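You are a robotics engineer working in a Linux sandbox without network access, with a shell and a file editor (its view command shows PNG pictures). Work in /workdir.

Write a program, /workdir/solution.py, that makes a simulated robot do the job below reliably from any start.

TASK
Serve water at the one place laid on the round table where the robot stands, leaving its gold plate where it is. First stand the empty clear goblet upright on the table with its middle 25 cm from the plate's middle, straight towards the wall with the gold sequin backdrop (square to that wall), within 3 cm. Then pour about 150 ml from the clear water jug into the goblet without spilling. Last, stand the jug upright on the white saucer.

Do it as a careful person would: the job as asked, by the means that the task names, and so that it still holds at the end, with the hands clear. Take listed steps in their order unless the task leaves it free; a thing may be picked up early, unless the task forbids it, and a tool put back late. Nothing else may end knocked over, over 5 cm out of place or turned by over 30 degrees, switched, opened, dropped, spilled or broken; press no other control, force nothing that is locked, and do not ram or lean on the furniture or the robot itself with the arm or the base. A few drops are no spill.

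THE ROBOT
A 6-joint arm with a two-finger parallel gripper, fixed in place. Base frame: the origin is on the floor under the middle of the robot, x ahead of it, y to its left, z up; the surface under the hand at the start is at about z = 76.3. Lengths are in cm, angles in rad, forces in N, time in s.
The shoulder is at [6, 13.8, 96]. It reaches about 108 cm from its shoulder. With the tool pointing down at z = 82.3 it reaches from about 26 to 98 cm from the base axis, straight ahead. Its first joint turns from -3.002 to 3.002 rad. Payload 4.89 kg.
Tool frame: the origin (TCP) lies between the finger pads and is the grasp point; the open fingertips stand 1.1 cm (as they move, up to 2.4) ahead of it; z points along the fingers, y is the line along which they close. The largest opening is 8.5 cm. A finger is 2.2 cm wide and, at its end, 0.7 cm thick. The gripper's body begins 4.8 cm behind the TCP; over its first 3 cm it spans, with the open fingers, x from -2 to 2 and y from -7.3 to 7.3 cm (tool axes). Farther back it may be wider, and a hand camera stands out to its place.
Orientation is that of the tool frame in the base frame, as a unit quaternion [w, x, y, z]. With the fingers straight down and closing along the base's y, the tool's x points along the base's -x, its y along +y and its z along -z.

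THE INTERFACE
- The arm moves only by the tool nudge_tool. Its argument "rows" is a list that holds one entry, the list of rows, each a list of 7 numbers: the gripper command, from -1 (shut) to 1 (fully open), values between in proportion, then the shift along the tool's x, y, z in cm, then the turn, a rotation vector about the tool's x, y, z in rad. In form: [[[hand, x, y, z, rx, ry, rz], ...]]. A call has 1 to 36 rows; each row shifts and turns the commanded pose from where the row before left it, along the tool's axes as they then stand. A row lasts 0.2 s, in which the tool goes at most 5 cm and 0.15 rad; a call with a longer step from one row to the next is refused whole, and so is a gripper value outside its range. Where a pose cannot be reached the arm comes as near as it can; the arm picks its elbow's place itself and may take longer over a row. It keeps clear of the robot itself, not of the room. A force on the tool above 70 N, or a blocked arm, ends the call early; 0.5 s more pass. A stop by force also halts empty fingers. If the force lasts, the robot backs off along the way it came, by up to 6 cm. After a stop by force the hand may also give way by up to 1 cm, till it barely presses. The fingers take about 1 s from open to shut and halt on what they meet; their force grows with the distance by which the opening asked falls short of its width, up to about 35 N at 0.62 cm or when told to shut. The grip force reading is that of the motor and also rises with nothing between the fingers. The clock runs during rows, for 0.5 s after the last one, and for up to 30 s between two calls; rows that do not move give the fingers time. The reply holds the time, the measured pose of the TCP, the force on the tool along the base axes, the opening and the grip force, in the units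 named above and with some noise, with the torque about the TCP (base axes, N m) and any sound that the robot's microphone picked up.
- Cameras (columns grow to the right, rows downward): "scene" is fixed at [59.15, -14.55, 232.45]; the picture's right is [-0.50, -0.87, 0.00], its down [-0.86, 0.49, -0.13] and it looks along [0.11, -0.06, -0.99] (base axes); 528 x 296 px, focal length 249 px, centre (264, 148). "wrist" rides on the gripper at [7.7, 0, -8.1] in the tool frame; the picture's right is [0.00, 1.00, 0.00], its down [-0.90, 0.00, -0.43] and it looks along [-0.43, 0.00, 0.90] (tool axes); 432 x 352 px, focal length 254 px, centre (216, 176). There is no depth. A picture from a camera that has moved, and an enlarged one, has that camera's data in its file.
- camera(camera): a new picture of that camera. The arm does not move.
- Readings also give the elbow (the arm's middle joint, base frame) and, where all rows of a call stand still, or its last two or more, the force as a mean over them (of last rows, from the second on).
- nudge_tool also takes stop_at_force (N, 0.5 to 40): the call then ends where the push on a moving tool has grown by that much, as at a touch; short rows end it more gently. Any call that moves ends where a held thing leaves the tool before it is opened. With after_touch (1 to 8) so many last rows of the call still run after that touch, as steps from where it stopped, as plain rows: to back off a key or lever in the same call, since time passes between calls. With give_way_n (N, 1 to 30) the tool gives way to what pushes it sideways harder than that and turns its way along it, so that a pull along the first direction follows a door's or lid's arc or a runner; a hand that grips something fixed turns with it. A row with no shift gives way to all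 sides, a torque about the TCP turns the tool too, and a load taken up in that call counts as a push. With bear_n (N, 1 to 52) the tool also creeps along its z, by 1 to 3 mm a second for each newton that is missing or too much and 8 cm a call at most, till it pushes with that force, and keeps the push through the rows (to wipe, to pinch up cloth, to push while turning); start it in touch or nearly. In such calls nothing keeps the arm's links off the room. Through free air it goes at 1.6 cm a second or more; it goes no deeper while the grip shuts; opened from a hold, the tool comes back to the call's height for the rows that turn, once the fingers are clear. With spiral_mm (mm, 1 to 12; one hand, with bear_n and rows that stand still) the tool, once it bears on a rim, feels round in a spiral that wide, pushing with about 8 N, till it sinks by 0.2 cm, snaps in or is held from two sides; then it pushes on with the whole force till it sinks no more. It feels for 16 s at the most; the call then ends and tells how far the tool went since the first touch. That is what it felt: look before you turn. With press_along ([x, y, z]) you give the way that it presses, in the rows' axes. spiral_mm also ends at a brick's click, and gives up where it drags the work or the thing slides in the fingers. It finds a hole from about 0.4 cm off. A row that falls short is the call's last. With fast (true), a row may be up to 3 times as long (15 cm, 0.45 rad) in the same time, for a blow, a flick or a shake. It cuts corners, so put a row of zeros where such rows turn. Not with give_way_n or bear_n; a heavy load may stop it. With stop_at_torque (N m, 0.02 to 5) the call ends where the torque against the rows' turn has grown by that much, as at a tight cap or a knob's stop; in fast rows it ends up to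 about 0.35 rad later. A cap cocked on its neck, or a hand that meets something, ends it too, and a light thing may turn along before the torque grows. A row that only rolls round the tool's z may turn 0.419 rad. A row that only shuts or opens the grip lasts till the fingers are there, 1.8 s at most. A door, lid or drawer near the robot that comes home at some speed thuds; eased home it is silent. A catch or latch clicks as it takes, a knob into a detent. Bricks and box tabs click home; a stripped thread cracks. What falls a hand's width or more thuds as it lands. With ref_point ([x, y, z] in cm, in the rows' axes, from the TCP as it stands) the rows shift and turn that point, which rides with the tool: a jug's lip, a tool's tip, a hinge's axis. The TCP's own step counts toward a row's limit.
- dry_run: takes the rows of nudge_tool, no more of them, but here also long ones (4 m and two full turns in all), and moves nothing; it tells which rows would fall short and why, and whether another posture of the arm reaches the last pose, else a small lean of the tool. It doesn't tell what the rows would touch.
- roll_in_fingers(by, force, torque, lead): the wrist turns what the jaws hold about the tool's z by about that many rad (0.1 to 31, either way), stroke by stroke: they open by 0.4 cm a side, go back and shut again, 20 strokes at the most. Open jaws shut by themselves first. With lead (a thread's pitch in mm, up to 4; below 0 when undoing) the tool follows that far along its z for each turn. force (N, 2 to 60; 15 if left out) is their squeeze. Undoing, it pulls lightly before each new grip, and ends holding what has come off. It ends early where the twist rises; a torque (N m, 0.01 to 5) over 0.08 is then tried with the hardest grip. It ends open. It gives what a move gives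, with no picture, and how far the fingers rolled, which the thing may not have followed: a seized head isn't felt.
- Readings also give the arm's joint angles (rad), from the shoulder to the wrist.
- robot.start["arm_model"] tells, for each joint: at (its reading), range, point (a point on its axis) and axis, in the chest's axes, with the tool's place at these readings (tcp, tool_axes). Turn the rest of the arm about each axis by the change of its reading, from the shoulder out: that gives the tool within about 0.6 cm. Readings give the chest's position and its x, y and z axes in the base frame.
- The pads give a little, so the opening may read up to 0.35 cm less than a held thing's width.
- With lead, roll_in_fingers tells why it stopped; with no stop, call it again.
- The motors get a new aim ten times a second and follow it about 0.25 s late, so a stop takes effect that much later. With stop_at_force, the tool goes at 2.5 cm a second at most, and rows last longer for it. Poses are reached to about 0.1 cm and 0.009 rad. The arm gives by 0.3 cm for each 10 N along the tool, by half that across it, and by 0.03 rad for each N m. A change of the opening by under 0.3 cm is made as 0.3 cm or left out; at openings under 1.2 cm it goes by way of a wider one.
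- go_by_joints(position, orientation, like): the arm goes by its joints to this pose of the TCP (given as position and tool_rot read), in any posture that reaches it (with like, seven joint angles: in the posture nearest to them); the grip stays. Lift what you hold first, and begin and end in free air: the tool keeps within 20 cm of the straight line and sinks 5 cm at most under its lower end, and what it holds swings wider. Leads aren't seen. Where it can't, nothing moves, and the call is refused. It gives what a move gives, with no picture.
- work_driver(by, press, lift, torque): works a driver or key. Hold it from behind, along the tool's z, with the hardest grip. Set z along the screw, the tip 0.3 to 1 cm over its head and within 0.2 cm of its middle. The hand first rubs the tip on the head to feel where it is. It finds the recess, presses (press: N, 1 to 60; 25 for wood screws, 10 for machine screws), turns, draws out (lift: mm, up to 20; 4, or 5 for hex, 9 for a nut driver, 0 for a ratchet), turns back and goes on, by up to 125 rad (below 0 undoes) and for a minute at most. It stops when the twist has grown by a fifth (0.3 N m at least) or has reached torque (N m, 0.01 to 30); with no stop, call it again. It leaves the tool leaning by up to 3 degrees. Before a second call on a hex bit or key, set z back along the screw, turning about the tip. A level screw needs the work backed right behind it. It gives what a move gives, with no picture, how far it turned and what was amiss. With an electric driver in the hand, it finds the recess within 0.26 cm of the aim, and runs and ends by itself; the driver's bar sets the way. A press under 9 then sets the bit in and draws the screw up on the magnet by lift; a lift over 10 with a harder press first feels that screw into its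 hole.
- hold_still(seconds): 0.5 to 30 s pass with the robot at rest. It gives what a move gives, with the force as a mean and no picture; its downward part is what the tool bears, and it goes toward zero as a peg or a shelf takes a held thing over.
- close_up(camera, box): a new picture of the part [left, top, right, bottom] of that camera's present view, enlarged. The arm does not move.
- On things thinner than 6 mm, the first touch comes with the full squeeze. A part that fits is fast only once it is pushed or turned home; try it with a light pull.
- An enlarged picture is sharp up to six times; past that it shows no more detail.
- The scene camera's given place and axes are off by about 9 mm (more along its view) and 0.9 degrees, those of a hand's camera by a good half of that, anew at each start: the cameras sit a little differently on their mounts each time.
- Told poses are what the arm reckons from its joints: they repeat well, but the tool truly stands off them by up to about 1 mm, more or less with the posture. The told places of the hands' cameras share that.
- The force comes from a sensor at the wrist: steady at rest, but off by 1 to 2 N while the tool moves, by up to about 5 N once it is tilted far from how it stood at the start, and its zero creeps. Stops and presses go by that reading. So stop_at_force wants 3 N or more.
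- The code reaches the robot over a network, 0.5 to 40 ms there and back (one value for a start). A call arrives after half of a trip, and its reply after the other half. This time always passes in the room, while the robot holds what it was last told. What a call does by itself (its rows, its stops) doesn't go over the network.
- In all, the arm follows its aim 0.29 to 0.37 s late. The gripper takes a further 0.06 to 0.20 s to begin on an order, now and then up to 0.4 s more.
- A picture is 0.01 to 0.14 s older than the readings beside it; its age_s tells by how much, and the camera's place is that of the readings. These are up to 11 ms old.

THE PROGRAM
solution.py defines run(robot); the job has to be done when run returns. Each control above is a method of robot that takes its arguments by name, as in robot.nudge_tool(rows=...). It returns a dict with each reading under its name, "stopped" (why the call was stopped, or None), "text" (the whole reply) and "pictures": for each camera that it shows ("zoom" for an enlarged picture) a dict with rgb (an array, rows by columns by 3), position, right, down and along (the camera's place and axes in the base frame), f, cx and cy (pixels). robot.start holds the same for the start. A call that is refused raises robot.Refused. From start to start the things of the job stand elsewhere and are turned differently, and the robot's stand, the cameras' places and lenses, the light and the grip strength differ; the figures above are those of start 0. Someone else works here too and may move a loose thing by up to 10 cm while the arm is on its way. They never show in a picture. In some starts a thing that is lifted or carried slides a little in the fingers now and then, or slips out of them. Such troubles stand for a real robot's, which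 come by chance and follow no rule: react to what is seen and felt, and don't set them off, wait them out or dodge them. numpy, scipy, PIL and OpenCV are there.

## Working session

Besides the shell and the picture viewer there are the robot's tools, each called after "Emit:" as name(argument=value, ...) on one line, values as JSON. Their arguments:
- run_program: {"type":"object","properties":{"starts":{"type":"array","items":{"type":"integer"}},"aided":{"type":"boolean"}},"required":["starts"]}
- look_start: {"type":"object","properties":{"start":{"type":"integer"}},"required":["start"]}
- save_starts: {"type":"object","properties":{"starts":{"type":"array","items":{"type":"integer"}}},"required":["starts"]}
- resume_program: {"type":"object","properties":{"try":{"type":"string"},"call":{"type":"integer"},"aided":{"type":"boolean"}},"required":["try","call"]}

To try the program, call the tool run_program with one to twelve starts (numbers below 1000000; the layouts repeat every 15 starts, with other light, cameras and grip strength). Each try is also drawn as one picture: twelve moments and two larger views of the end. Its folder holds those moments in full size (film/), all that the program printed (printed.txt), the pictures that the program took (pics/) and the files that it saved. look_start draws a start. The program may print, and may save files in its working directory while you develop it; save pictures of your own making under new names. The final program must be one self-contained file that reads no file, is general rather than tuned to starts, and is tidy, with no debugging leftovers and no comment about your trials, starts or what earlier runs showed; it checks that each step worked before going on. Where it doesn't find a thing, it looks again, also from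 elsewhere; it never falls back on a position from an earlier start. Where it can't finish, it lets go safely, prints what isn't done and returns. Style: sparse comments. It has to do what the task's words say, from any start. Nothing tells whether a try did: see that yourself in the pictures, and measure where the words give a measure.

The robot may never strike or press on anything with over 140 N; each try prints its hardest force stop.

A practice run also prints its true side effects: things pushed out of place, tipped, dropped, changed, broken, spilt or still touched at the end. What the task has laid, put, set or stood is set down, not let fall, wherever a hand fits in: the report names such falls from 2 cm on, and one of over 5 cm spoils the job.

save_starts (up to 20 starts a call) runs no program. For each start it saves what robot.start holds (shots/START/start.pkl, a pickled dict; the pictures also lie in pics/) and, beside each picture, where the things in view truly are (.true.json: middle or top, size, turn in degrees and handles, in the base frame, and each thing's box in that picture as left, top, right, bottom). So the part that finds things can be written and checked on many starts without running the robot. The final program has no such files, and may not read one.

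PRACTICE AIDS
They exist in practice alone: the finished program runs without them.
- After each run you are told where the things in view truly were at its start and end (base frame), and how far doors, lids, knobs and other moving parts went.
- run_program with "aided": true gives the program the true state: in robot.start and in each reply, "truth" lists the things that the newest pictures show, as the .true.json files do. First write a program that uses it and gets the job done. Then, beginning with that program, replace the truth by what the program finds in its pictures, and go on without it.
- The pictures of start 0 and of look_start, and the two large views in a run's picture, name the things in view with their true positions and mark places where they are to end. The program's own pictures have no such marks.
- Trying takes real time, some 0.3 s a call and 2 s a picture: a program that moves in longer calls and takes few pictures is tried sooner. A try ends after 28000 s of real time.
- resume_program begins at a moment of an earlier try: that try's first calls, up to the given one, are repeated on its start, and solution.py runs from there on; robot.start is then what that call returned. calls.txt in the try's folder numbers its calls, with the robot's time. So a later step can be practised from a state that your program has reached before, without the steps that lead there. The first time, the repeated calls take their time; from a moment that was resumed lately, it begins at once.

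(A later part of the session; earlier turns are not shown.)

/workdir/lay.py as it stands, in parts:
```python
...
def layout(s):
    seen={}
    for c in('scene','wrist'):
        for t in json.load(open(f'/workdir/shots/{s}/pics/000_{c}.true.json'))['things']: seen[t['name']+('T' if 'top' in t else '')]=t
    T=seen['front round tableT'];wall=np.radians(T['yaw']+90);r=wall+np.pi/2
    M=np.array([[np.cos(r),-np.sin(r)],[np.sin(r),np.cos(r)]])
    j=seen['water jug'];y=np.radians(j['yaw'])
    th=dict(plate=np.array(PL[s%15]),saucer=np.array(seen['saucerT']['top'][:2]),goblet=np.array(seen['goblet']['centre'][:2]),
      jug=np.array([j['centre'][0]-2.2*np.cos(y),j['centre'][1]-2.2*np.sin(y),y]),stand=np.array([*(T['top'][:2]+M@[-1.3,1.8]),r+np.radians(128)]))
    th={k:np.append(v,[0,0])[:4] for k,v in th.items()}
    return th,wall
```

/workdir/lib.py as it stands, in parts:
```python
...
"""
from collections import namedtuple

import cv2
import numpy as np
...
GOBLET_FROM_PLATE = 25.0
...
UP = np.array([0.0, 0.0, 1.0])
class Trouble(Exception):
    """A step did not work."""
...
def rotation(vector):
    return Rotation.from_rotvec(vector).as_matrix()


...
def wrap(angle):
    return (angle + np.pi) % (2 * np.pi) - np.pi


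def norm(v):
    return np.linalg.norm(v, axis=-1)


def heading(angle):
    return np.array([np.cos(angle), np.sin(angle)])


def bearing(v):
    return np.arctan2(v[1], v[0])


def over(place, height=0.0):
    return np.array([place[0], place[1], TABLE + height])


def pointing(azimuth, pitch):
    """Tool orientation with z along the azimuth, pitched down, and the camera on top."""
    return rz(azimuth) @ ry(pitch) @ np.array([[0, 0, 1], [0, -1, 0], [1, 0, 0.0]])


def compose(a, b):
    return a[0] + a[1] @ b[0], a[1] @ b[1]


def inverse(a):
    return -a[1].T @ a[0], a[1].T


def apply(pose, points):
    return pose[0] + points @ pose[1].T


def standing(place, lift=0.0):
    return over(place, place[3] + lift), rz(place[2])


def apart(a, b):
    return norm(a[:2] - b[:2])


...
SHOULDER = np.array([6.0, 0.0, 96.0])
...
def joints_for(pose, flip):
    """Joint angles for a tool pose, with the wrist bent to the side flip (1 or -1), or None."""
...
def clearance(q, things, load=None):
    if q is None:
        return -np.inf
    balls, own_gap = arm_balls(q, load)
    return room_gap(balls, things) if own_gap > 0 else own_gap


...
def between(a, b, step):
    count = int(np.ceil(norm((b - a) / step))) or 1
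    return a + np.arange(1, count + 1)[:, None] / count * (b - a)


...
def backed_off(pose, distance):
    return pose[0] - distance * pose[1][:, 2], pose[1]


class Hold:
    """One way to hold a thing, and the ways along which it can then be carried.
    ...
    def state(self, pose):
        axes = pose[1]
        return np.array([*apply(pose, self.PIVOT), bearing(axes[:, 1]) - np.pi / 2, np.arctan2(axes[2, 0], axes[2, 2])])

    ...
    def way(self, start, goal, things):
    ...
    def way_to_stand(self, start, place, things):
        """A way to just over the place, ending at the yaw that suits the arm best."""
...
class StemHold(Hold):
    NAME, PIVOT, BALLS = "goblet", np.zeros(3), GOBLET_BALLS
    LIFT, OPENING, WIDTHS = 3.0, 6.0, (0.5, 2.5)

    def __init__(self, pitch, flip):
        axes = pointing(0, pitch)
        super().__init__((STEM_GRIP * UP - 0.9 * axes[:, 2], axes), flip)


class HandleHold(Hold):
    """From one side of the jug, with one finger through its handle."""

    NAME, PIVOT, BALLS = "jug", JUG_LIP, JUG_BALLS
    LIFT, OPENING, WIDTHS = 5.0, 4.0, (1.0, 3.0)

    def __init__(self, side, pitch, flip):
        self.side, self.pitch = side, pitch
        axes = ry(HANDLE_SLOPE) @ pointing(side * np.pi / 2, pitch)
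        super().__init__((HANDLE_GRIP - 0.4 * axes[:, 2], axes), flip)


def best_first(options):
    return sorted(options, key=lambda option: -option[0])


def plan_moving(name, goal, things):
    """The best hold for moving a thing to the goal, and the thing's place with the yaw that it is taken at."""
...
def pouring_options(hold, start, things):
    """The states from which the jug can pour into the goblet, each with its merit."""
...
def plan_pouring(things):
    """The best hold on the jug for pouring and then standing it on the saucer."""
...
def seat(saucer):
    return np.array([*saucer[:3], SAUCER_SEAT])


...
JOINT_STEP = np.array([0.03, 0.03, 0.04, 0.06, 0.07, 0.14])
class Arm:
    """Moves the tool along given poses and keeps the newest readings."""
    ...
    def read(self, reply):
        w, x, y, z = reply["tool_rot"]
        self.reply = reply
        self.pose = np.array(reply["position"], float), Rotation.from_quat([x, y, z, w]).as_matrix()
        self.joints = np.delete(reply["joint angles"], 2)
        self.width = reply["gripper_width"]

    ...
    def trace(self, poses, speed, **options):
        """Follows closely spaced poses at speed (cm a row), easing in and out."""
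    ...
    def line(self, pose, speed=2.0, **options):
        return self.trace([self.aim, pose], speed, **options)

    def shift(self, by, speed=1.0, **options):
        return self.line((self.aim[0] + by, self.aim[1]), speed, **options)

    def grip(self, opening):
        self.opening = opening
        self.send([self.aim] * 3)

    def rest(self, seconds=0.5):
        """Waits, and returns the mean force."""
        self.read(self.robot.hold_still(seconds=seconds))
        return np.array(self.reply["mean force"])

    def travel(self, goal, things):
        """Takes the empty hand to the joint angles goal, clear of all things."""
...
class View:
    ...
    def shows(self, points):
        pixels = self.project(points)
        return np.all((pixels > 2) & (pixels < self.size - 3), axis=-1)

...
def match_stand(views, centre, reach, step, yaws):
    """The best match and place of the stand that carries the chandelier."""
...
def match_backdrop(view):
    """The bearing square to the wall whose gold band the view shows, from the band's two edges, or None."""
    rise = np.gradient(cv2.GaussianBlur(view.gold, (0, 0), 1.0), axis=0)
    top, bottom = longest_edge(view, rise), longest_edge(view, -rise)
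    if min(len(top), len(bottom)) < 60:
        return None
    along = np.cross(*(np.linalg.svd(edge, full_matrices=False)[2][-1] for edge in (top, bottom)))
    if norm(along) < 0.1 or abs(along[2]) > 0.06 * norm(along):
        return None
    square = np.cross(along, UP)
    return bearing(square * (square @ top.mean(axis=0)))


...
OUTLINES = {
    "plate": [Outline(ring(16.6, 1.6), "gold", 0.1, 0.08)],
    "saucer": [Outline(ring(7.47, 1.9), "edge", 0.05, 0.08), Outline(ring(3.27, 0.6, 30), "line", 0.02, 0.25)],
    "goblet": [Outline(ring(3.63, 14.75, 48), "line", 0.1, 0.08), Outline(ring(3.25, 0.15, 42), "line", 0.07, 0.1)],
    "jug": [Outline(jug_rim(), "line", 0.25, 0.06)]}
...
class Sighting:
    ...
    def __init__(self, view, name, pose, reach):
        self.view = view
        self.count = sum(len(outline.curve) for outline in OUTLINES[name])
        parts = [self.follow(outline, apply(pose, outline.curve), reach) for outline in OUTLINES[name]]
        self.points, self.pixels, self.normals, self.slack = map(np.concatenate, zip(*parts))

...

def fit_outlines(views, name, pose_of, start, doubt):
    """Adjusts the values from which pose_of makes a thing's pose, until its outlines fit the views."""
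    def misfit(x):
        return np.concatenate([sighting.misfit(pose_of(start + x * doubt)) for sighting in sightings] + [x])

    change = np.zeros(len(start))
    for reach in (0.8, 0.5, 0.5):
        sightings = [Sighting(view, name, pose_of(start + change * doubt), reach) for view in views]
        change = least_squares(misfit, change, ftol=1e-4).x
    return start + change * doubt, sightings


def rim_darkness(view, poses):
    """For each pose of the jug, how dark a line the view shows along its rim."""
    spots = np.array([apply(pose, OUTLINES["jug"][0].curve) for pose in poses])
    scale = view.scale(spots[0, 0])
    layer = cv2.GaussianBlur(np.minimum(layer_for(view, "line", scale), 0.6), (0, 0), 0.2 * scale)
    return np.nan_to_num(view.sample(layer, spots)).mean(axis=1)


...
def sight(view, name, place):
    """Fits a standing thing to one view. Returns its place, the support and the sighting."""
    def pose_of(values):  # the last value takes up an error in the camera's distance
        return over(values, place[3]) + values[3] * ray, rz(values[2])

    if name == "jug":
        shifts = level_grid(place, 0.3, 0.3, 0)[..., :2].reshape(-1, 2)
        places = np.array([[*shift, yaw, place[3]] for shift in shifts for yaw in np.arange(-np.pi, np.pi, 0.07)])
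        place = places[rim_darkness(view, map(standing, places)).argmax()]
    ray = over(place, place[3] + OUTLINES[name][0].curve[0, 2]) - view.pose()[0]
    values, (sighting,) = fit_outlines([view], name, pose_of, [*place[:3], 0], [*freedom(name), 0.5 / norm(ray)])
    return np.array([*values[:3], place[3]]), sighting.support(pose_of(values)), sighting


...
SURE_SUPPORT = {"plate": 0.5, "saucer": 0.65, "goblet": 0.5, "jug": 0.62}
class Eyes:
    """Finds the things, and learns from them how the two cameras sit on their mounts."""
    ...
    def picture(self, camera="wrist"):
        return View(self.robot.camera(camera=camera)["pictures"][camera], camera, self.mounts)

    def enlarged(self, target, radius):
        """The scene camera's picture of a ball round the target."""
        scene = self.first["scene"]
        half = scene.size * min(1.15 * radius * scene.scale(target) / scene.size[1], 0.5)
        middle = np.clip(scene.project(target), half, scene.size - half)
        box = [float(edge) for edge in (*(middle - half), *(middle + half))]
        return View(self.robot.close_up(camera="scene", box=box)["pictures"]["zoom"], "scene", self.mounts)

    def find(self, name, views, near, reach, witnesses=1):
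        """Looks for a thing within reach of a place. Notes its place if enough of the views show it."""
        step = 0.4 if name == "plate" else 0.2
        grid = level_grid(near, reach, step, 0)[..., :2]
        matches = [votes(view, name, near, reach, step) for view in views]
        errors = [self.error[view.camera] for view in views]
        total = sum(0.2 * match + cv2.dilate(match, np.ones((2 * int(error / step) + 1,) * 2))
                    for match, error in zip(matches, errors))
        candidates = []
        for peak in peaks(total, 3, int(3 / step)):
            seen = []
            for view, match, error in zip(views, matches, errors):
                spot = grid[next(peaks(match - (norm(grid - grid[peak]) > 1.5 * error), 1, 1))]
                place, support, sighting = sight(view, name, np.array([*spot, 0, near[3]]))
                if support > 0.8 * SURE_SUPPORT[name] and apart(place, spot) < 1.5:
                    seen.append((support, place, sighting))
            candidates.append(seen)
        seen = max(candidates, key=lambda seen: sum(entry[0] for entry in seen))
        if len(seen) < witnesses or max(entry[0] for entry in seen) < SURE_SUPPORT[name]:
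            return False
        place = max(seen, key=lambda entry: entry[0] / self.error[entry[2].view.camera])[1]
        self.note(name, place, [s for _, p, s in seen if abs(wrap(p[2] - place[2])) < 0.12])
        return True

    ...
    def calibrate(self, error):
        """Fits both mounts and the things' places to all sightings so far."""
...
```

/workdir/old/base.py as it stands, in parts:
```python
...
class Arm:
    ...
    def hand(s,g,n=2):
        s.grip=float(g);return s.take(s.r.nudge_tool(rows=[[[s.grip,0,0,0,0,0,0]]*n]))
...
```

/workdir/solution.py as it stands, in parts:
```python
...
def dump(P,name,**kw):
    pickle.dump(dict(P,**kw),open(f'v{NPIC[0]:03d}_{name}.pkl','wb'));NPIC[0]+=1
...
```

```bash
cd /workdir && cat > ed.py <<'E'
def sub(f,a,b):
    f='src/'+f if not f.startswith('/') else f
    s=open(f).read();assert s.count(a)==1,(f,a,s.count(a));open(f,'w').write(s.replace(a,b))
E
python3 - <<'E'
from ed import sub
sub('e_view.py','if min(len(top), len(bottom)) < 60:','if min(len(top), len(bottom)) < 60 or top[:, 2].mean() < 0:')
sub('h_eyes.py','''    def find(self,''','''    def both(self, target, radius):
        return [self.picture(), self.enlarged(target, radius)]

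    def confirms(self, name, views):
        """Whether a view shows the thing where it is noted, if only in part."""
        known = self.things[name]
        points = apply(standing(known), np.vstack([outline.curve for outline in OUTLINES[name]]))
        for view in views:
            framed = view.shows(points).mean()
            if framed > 0.3:
                place, support, _ = sight(view, name, known)
                if support > SURE_SUPPORT[name] * framed and apart(place, known) < 0.6:
                    return True
        return False

    def held_pose(self, name, expected, pivot):
        """The pose of a thing that may have turned about the pivot or slid a little, or None if it isn't seen."""
        def pose_of(values):
            turn = rotation(values[3:])
            return pivot + values[:3] + turn @ (expected[0] - pivot), turn @ expected[1]

        views = self.both(apply(expected, OUTLINES[name][0].curve.mean(axis=0)), 14)
        doubt = np.array([0.3] * 3 + [0.1] * 3)
        rng = np.random.default_rng(0)
        values = np.zeros(6)
        for spread in (1, 0.3, 0.1):
            guesses = values + spread * doubt * rng.normal(size=(1500, 6))
            poses = [pose_of(guess) for guess in guesses]
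            darkness = sum(line_darkness(view, name, poses) for view in views)
            values = guesses[np.argmax(darkness * np.exp(-0.01 * norm(guesses / doubt) ** 2))]
        values, sightings = fit_outlines(views, name, pose_of, np.zeros(6), 0.4 * doubt, values)
        if max(sighting.support(pose_of(values)) for sighting in sightings) < 0.7 * SURE_SUPPORT[name]:
            return None
        return pose_of(values)

    def find(self,''')
sub('g_fit.py','def fit_outlines(views, name, pose_of, start, doubt):','def fit_outlines(views, name, pose_of, start, doubt, guess=None):')
sub('g_fit.py','change = np.zeros(len(start))','change = np.zeros(len(start)) if guess is None else (guess - start) / doubt')
sub('g_fit.py','''def rim_darkness(view, poses):
    """For each pose of the jug, how dark a line the view shows along its rim."""
    spots = np.array([apply(pose, OUTLINES["jug"][0].curve) for pose in poses])''','''def outline_points(name):
    return np.vstack([outline.curve for outline in OUTLINES[name]])


def line_darkness(view, name, poses):
    """For each pose of a glass thing, how dark a line the view shows along its outlines."""
    spots = np.array([apply(pose, outline_points(name)) for pose in poses])''')
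sub('g_fit.py','rim_darkness(view, map','line_darkness(view, name, map')
sub('g_fit.py','self.count = sum(len(outline.curve) for outline in OUTLINES[name])','self.count = len(outline_points(name))')
sub('h_eyes.py','np.vstack([outline.curve for outline in OUTLINES[name]]))','outline_points(name))')
E
cat > src/j_job.py <<'E'
# ---------------------------------------------------------------- the job

CLOSE_LOOKS = {"plate": (2, 48), "saucer": (2, 30), "goblet": (9, 28), "jug": (19, 28)}  # height, distance


class Waiter:
    def __init__(self, robot):
        self.arm, self.eyes = Arm(robot), Eyes(robot)
        self.things = self.eyes.things
        self.camera = compose(inverse(self.arm.pose), self.eyes.first["wrist"].told)
        self.wall = None
        self.hold = None
        self.served = 0.0

    # ---- looking

    def look_out(self, azimuth, pitch, height):
        """Takes a picture facing away from the robot."""
        places = [over(SHOULDER[:2] + out * heading(azimuth + aside), height)
                  for aside in (0, 0.15, 0.3, 0.5) for out in (45, 52)]
        postures = [joints_for((place, pointing(azimuth, pitch)), -1) for place in places]
        posture = max(postures, key=lambda q: min(clearance(q, self.things), 5))
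        if clearance(posture, self.things) > 0:
            self.arm.travel(posture, self.things)
        return self.eyes.picture()

    def find_stand(self):
        views = chain([self.eyes.first["scene"]], (self.look_out(turn, 0.5, 42) for turn in (0, -0.7, -1.3, 0.7, 1.4)))
        for view in views:
            match, place = match_stand([view], [0, 0], 150, 1.5, np.arange(0, np.pi, 0.06))
            if match > 0.27:
                self.things["stand"] = place
                return
        raise Trouble("the middle of the table was not found")

    def find_wall(self, ahead):
        for turn in (0.4, 0, 0.9, -0.5, 1.6, 2.4):
            self.wall = match_backdrop(self.look_out(ahead + turn, -0.35, 55))
            if self.wall is not None:
                return
        raise Trouble("the gold backdrop was not found")

    def survey(self):
        if "stand" not in self.things:
            self.find_stand()
        stand = self.things["stand"]
        ahead = bearing(stand[:2] - SHOULDER[:2])
        views = [self.look_out(ahead + turn, 0.65, 42) for turn in (0.65, 0)]
        match, place = match_stand(views[1:], stand, 8, 0.4, stand[2] + np.arange(-0.16, 0.16, 0.015))
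        if match > 0.4:
            self.things["stand"] = place
        self.find_wall(ahead)
        middle = np.array([*(SHOULDER[:2] + 0.62 * apart(stand, SHOULDER) * heading(ahead + 0.33)), 0, 0])
        views.append(self.eyes.enlarged(over(middle, 5), 40))
        missing = list(OUTLINES)
        for turn in (0.3, 1.0, -0.3, None):
            for name in list(missing):
                if self.eyes.find(name, views, middle, 50, witnesses=1 if name == "plate" else 2):
                    missing.remove(name)
                    self.eyes.calibrate(1.6)
            if not missing:
                return
            if turn is not None:
                views.append(self.look_out(ahead + turn, 0.8, 36))
        raise Trouble("not found: " + ", ".join(missing))

    def viewpoints(self, target, distance, pitches=(0.5, 0.8, 1.1)):
        """Postures that show the target to the wrist camera from different sides, the nearest first."""
        options = []
        for azimuth in bearing(target - SHOULDER) + np.arange(-2.8, 3.3, 0.4):
            for pitch in pitches:
                axes = pointing(azimuth, pitch)
                pose = target - axes @ apply(self.camera, distance * np.array([0, -0.17, 0.985])), axes
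                options += [(-norm((q - self.arm.joints) / JOINT_STEP), azimuth, q)
                            for q in (joints_for(pose, 1), joints_for(pose, -1)) if clearance(q, self.things) > 4]
        while options:
            _, taken, posture = best_first(options)[0]
            options = [option for option in options if abs(option[1] - taken) > 0.5]
            yield posture

    def inspect(self, name):
        """Finds a thing from close by, near where it was."""
        height, distance = CLOSE_LOOKS[name]
        for searched in (False, True):
            target = over(self.things[name], height)
            for posture in islice(self.viewpoints(target, distance), 3):
                self.arm.travel(posture, self.things)
                if self.eyes.find(name, self.eyes.both(target, 20), self.things[name], 13):
                    self.eyes.calibrate(0.8)
                    return self.things[name]
            if not searched:
                self.survey()
        raise Trouble(f"the {name} is not to be seen")

    def in_place(self, name):
        return self.eyes.confirms(name, self.eyes.both(over(self.things[name], CLOSE_LOOKS[name][0]), 16))

    # ---- handling

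    def take(self, hold, place):
        arm, name = self.arm, hold.NAME
        tool = compose(standing(place), hold.grip)
        arm.opening = hold.OPENING
        arm.travel(joints_for(backed_off(tool, hold.APPROACH), hold.flip), self.things)
        for distance in (hold.APPROACH / 2, 0):
            if not self.in_place(name):
                print("NOT CONFIRMED")
            if arm.line(backed_off(tool, distance), 0.4, stop_at_force=4):
                raise Trouble(f"the hand met something on its way to the {name}")
        arm.grip(0)
        self.hold = hold
        self.check_grip()
        arm.shift(hold.LIFT * UP, 0.6)
        self.check_grip()

    def check_grip(self):
        least, most = self.hold.WIDTHS
        if not least < self.arm.width < most:
            raise Trouble(f"the {self.hold.NAME} is not in the hand")

    def watch_load(self):
        """Updates how the held thing sits in the hand."""
        arm, hold = self.arm, self.hold
        arm.rest()
        self.check_grip()
        seen = self.eyes.held_pose(hold.NAME, hold.held(arm.pose), arm.pose[0])
        if seen is not None:
            hold.grip = compose(inverse(seen), arm.pose)

    def load_state(self):
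        return self.hold.state(self.hold.held(self.arm.aim))

    def carry(self, way, speed=1.5):
        if way is None:
            raise Trouble(f"there is no free way for the {self.hold.NAME}")
        states = [state for a, b in zip(way, way[1:]) for state in between(a, b, Hold.STEP)]
        self.arm.trace([self.arm.aim] + [self.hold.tool(state) for state in states], speed)
        self.watch_load()

    def set_down(self, place):
        arm, hold = self.arm, self.hold
        self.carry(hold.way_to_stand(self.load_state(), place, self.things))
        place = np.array([*place[:2], self.load_state()[3], place[3]])
        arm.line(compose(standing(place, 1.8), hold.grip), 0.8)
        self.watch_load()
        arm.line(compose(standing(place, 1.2), hold.grip), 0.5)
        arm.rest()
        if not arm.line(compose(standing(place, -1.5), hold.grip), 0.1, stop_at_force=hold.TOUCH):
            raise Trouble(f"the {hold.NAME} did not come to stand")
        self.things[hold.NAME] = place
        self.let_go()

    def let_go(self):
        self.arm.grip(self.hold.OPENING)
        self.hold = None
        self.arm.line(backed_off(self.arm.aim, Hold.APPROACH), 1.2)

    def goblet_goal(self):
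        return np.array([*(self.things["plate"][:2] + GOBLET_FROM_PLATE * heading(self.wall)), 0, 0])

    def serve(self):
        self.survey()
        self.inspect("plate")
        self.inspect("goblet")
        self.take(*plan_moving("goblet", self.goblet_goal(), self.things))
        self.watch_load()
        self.set_down(self.goblet_goal())
        self.inspect("goblet")
        self.inspect("saucer")
        self.inspect("jug")
        self.take(plan_pouring(self.things), self.things["jug"])
        self.watch_load()
        start = self.load_state()
        ways = (self.hold.way(start, goal, self.things)
                for _, goal in best_first(pouring_options(self.hold, start, self.things))[:8])
        self.carry(next(filter(None, ways), None))
        self.in_place("goblet")
        self.pour()
        self.in_place("saucer")
        self.set_down(seat(self.things["saucer"]))
        self.inspect("jug")
E
python3 - <<'E'
import sys;sys.path.insert(0,'/workdir')
from ed import sub
sub('a_core.py','from collections import namedtuple\n','from collections import namedtuple\nfrom itertools import chain, islice\n')
sub('c_plan.py','LIFT, OPENING, WIDTHS = 3.0, 6.0, (0.5, 2.5)','LIFT, OPENING, WIDTHS, TOUCH = 3.0, 6.0, (0.5, 2.5), 3.5')
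sub('c_plan.py','LIFT, OPENING, WIDTHS = 5.0, 4.0, (1.0, 3.0)','LIFT, OPENING, WIDTHS, TOUCH = 5.0, 4.0, (1.0, 3.0), 10.0')
E
cat > src/dev.py <<'E'
import pickle
np.set_printoptions(precision=2,suppress=True,linewidth=200)
class Spy:
    """Passes calls on, saves pictures, and keeps the truth for logs only."""
    def __init__(s,robot):
        s.r=robot;s.start=robot.start;s.Refused=robot.Refused;s.n=0;s.T={};s.see(robot.start)
    def see(s,d):
        for t in d.get('truth') or []:
            n={'water jug':'jug'}.get(t['name'],t['name'])
            if n in('jug','goblet','saucer') and 'centre' in t or 'plate' in n:
                old=s.T.get(n);s.T[n]=t
                held=W and W[0].hold and W[0].hold.NAME
                if old and 'centre' in t and n!=held and norm(np.subtract(old['centre'],t['centre'])[:2])>1: print('!!MOVED',n,old['centre'],old['yaw'],t['centre'],t['yaw'],t['tilt'],'call',s.n)
    def __getattr__(s,name):
        f=getattr(s.r,name)
        def g(**kw):
            d=f(**kw);s.n+=1;s.see(d)
            if name in('camera','close_up'):
                P=list(d['pictures'].values())[0];w=W[0]
                pickle.dump(dict(P,tool=w.arm.pose,truth=dict(s.T),mounts=w.eyes.mounts,things=w.things,grip=w.hold and w.hold.grip,width=w.arm.width),open(f'v{s.n:03d}_{kw["camera"]}_{TAG[-1]}.pkl','wb'))
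            if d.get('stopped'):print('   stop@',s.n,d['stopped'][:200],d['wrist_force'],d['gripper_width'])
            x={k:v for k,v in d.items() if k not in SKIP}
            if x:print('   extra@',s.n,x)
            return d
        return g
SKIP=('time','position','tool_rot','wrist_force','ft_torque','gripper_width','gripper_force','stopped','text','pictures','joint angles','elbow','chest position','chest axes','truth','arm_model','mean force',"joints allow a turn about the tool's z of")
W=[];TAG=['']
def tplace(n):
    t=W[0].arm.robot.T.get(n)
    if not t or 'centre' not in t:return None
    y=np.radians(t['yaw']);return np.array([*(t['centre'][:2]-2.2*(n=='jug')*heading(y)),y*(n=='jug')])
def perr(n):
    t=tplace(n);p=W[0].things.get(n)
    if t is None or p is None:return p
    return np.array([*(p[:2]-t[:2]),np.degrees(wrap(p[2]-t[2]))*(n=='jug')])
def logged(cls,name,after):
    f=getattr(cls,name)
    def g(self,*a,**k):
        TAG.append(name+'-'+(a[0] if a and isinstance(a[0],str) else W[0].hold.NAME if W and W[0].hold else ''))
        try:r=f(self,*a,**k)
        finally:TAG.pop()
        w=W[0];print(f'[{w.arm.robot.n} t={w.arm.reply["time"]:.0f}]',name,*after(w,r,*a));return r
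    setattr(cls,name,g)
_init=Waiter.__init__
def init(self,robot):
    _init(self,Spy(robot));W.append(self)
Waiter.__init__=init
def load_report(w,r,*a):
    h=w.hold;p=h.held(w.arm.pose);s=h.state(p);s0=h.state(compose(w.arm.pose,inverse(h.planned)));t=w.arm.robot.T.get(h.NAME)
    out=[h.NAME,'w',w.arm.width,'F',w.arm.reply.get('mean force'),'vs planned',(s-s0)[:3],np.degrees(wrap((s-s0)[3:])).round(1),'tilt',np.degrees(s[4]).round(1),'roll',np.degrees(p[1][2,1]).round(1)]
    if t and 'centre' in t:out+=['ERR',apply(p,np.array([2.2,0,10.5] if h.NAME=='jug' else [0,0,7.4]))-t['centre'],'tilt',round(np.degrees(np.arccos(p[1][2,2]))),t['tilt'],'yaw',round(np.degrees(wrap(s[3]-np.radians(t['yaw']))))]
    return out
logged(Waiter,'survey',lambda w,r:[np.degrees(w.wall).round(1),*[perr(n) for n in OUTLINES]])
logged(Waiter,'inspect',lambda w,r,n:[n,r,'err',perr(n)])
logged(Waiter,'in_place',lambda w,r,n:[n,r,perr(n)])
logged(Waiter,'take',lambda w,r,h,p:[h.NAME,getattr(h,'side',''),getattr(h,'pitch',''),h.flip,w.arm.width])
logged(Waiter,'watch_load',load_report)
logged(Waiter,'let_go',lambda w,r:[])
_hp=Eyes.held_pose
def hp(*a):
    r=_hp(*a)
    if r is None:print('   load not seen')
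    return r
Eyes.held_pose=hp
E
cat > src/x3.py <<'E'
Waiter.pour=lambda s:None
def run(robot):
    Waiter(robot).serve()
E
cat > mk.sh <<'E'
cd /workdir; cat src/[a-k]_*.py > lib.py
if [ "$1" = final ]; then cp lib.py solution.py; else cat lib.py src/dev.py ${1:+src/$1.py} > solution.py; fi; python3 -c "import solution"
E
sh mk.sh x3
```

```text
(no output)
```

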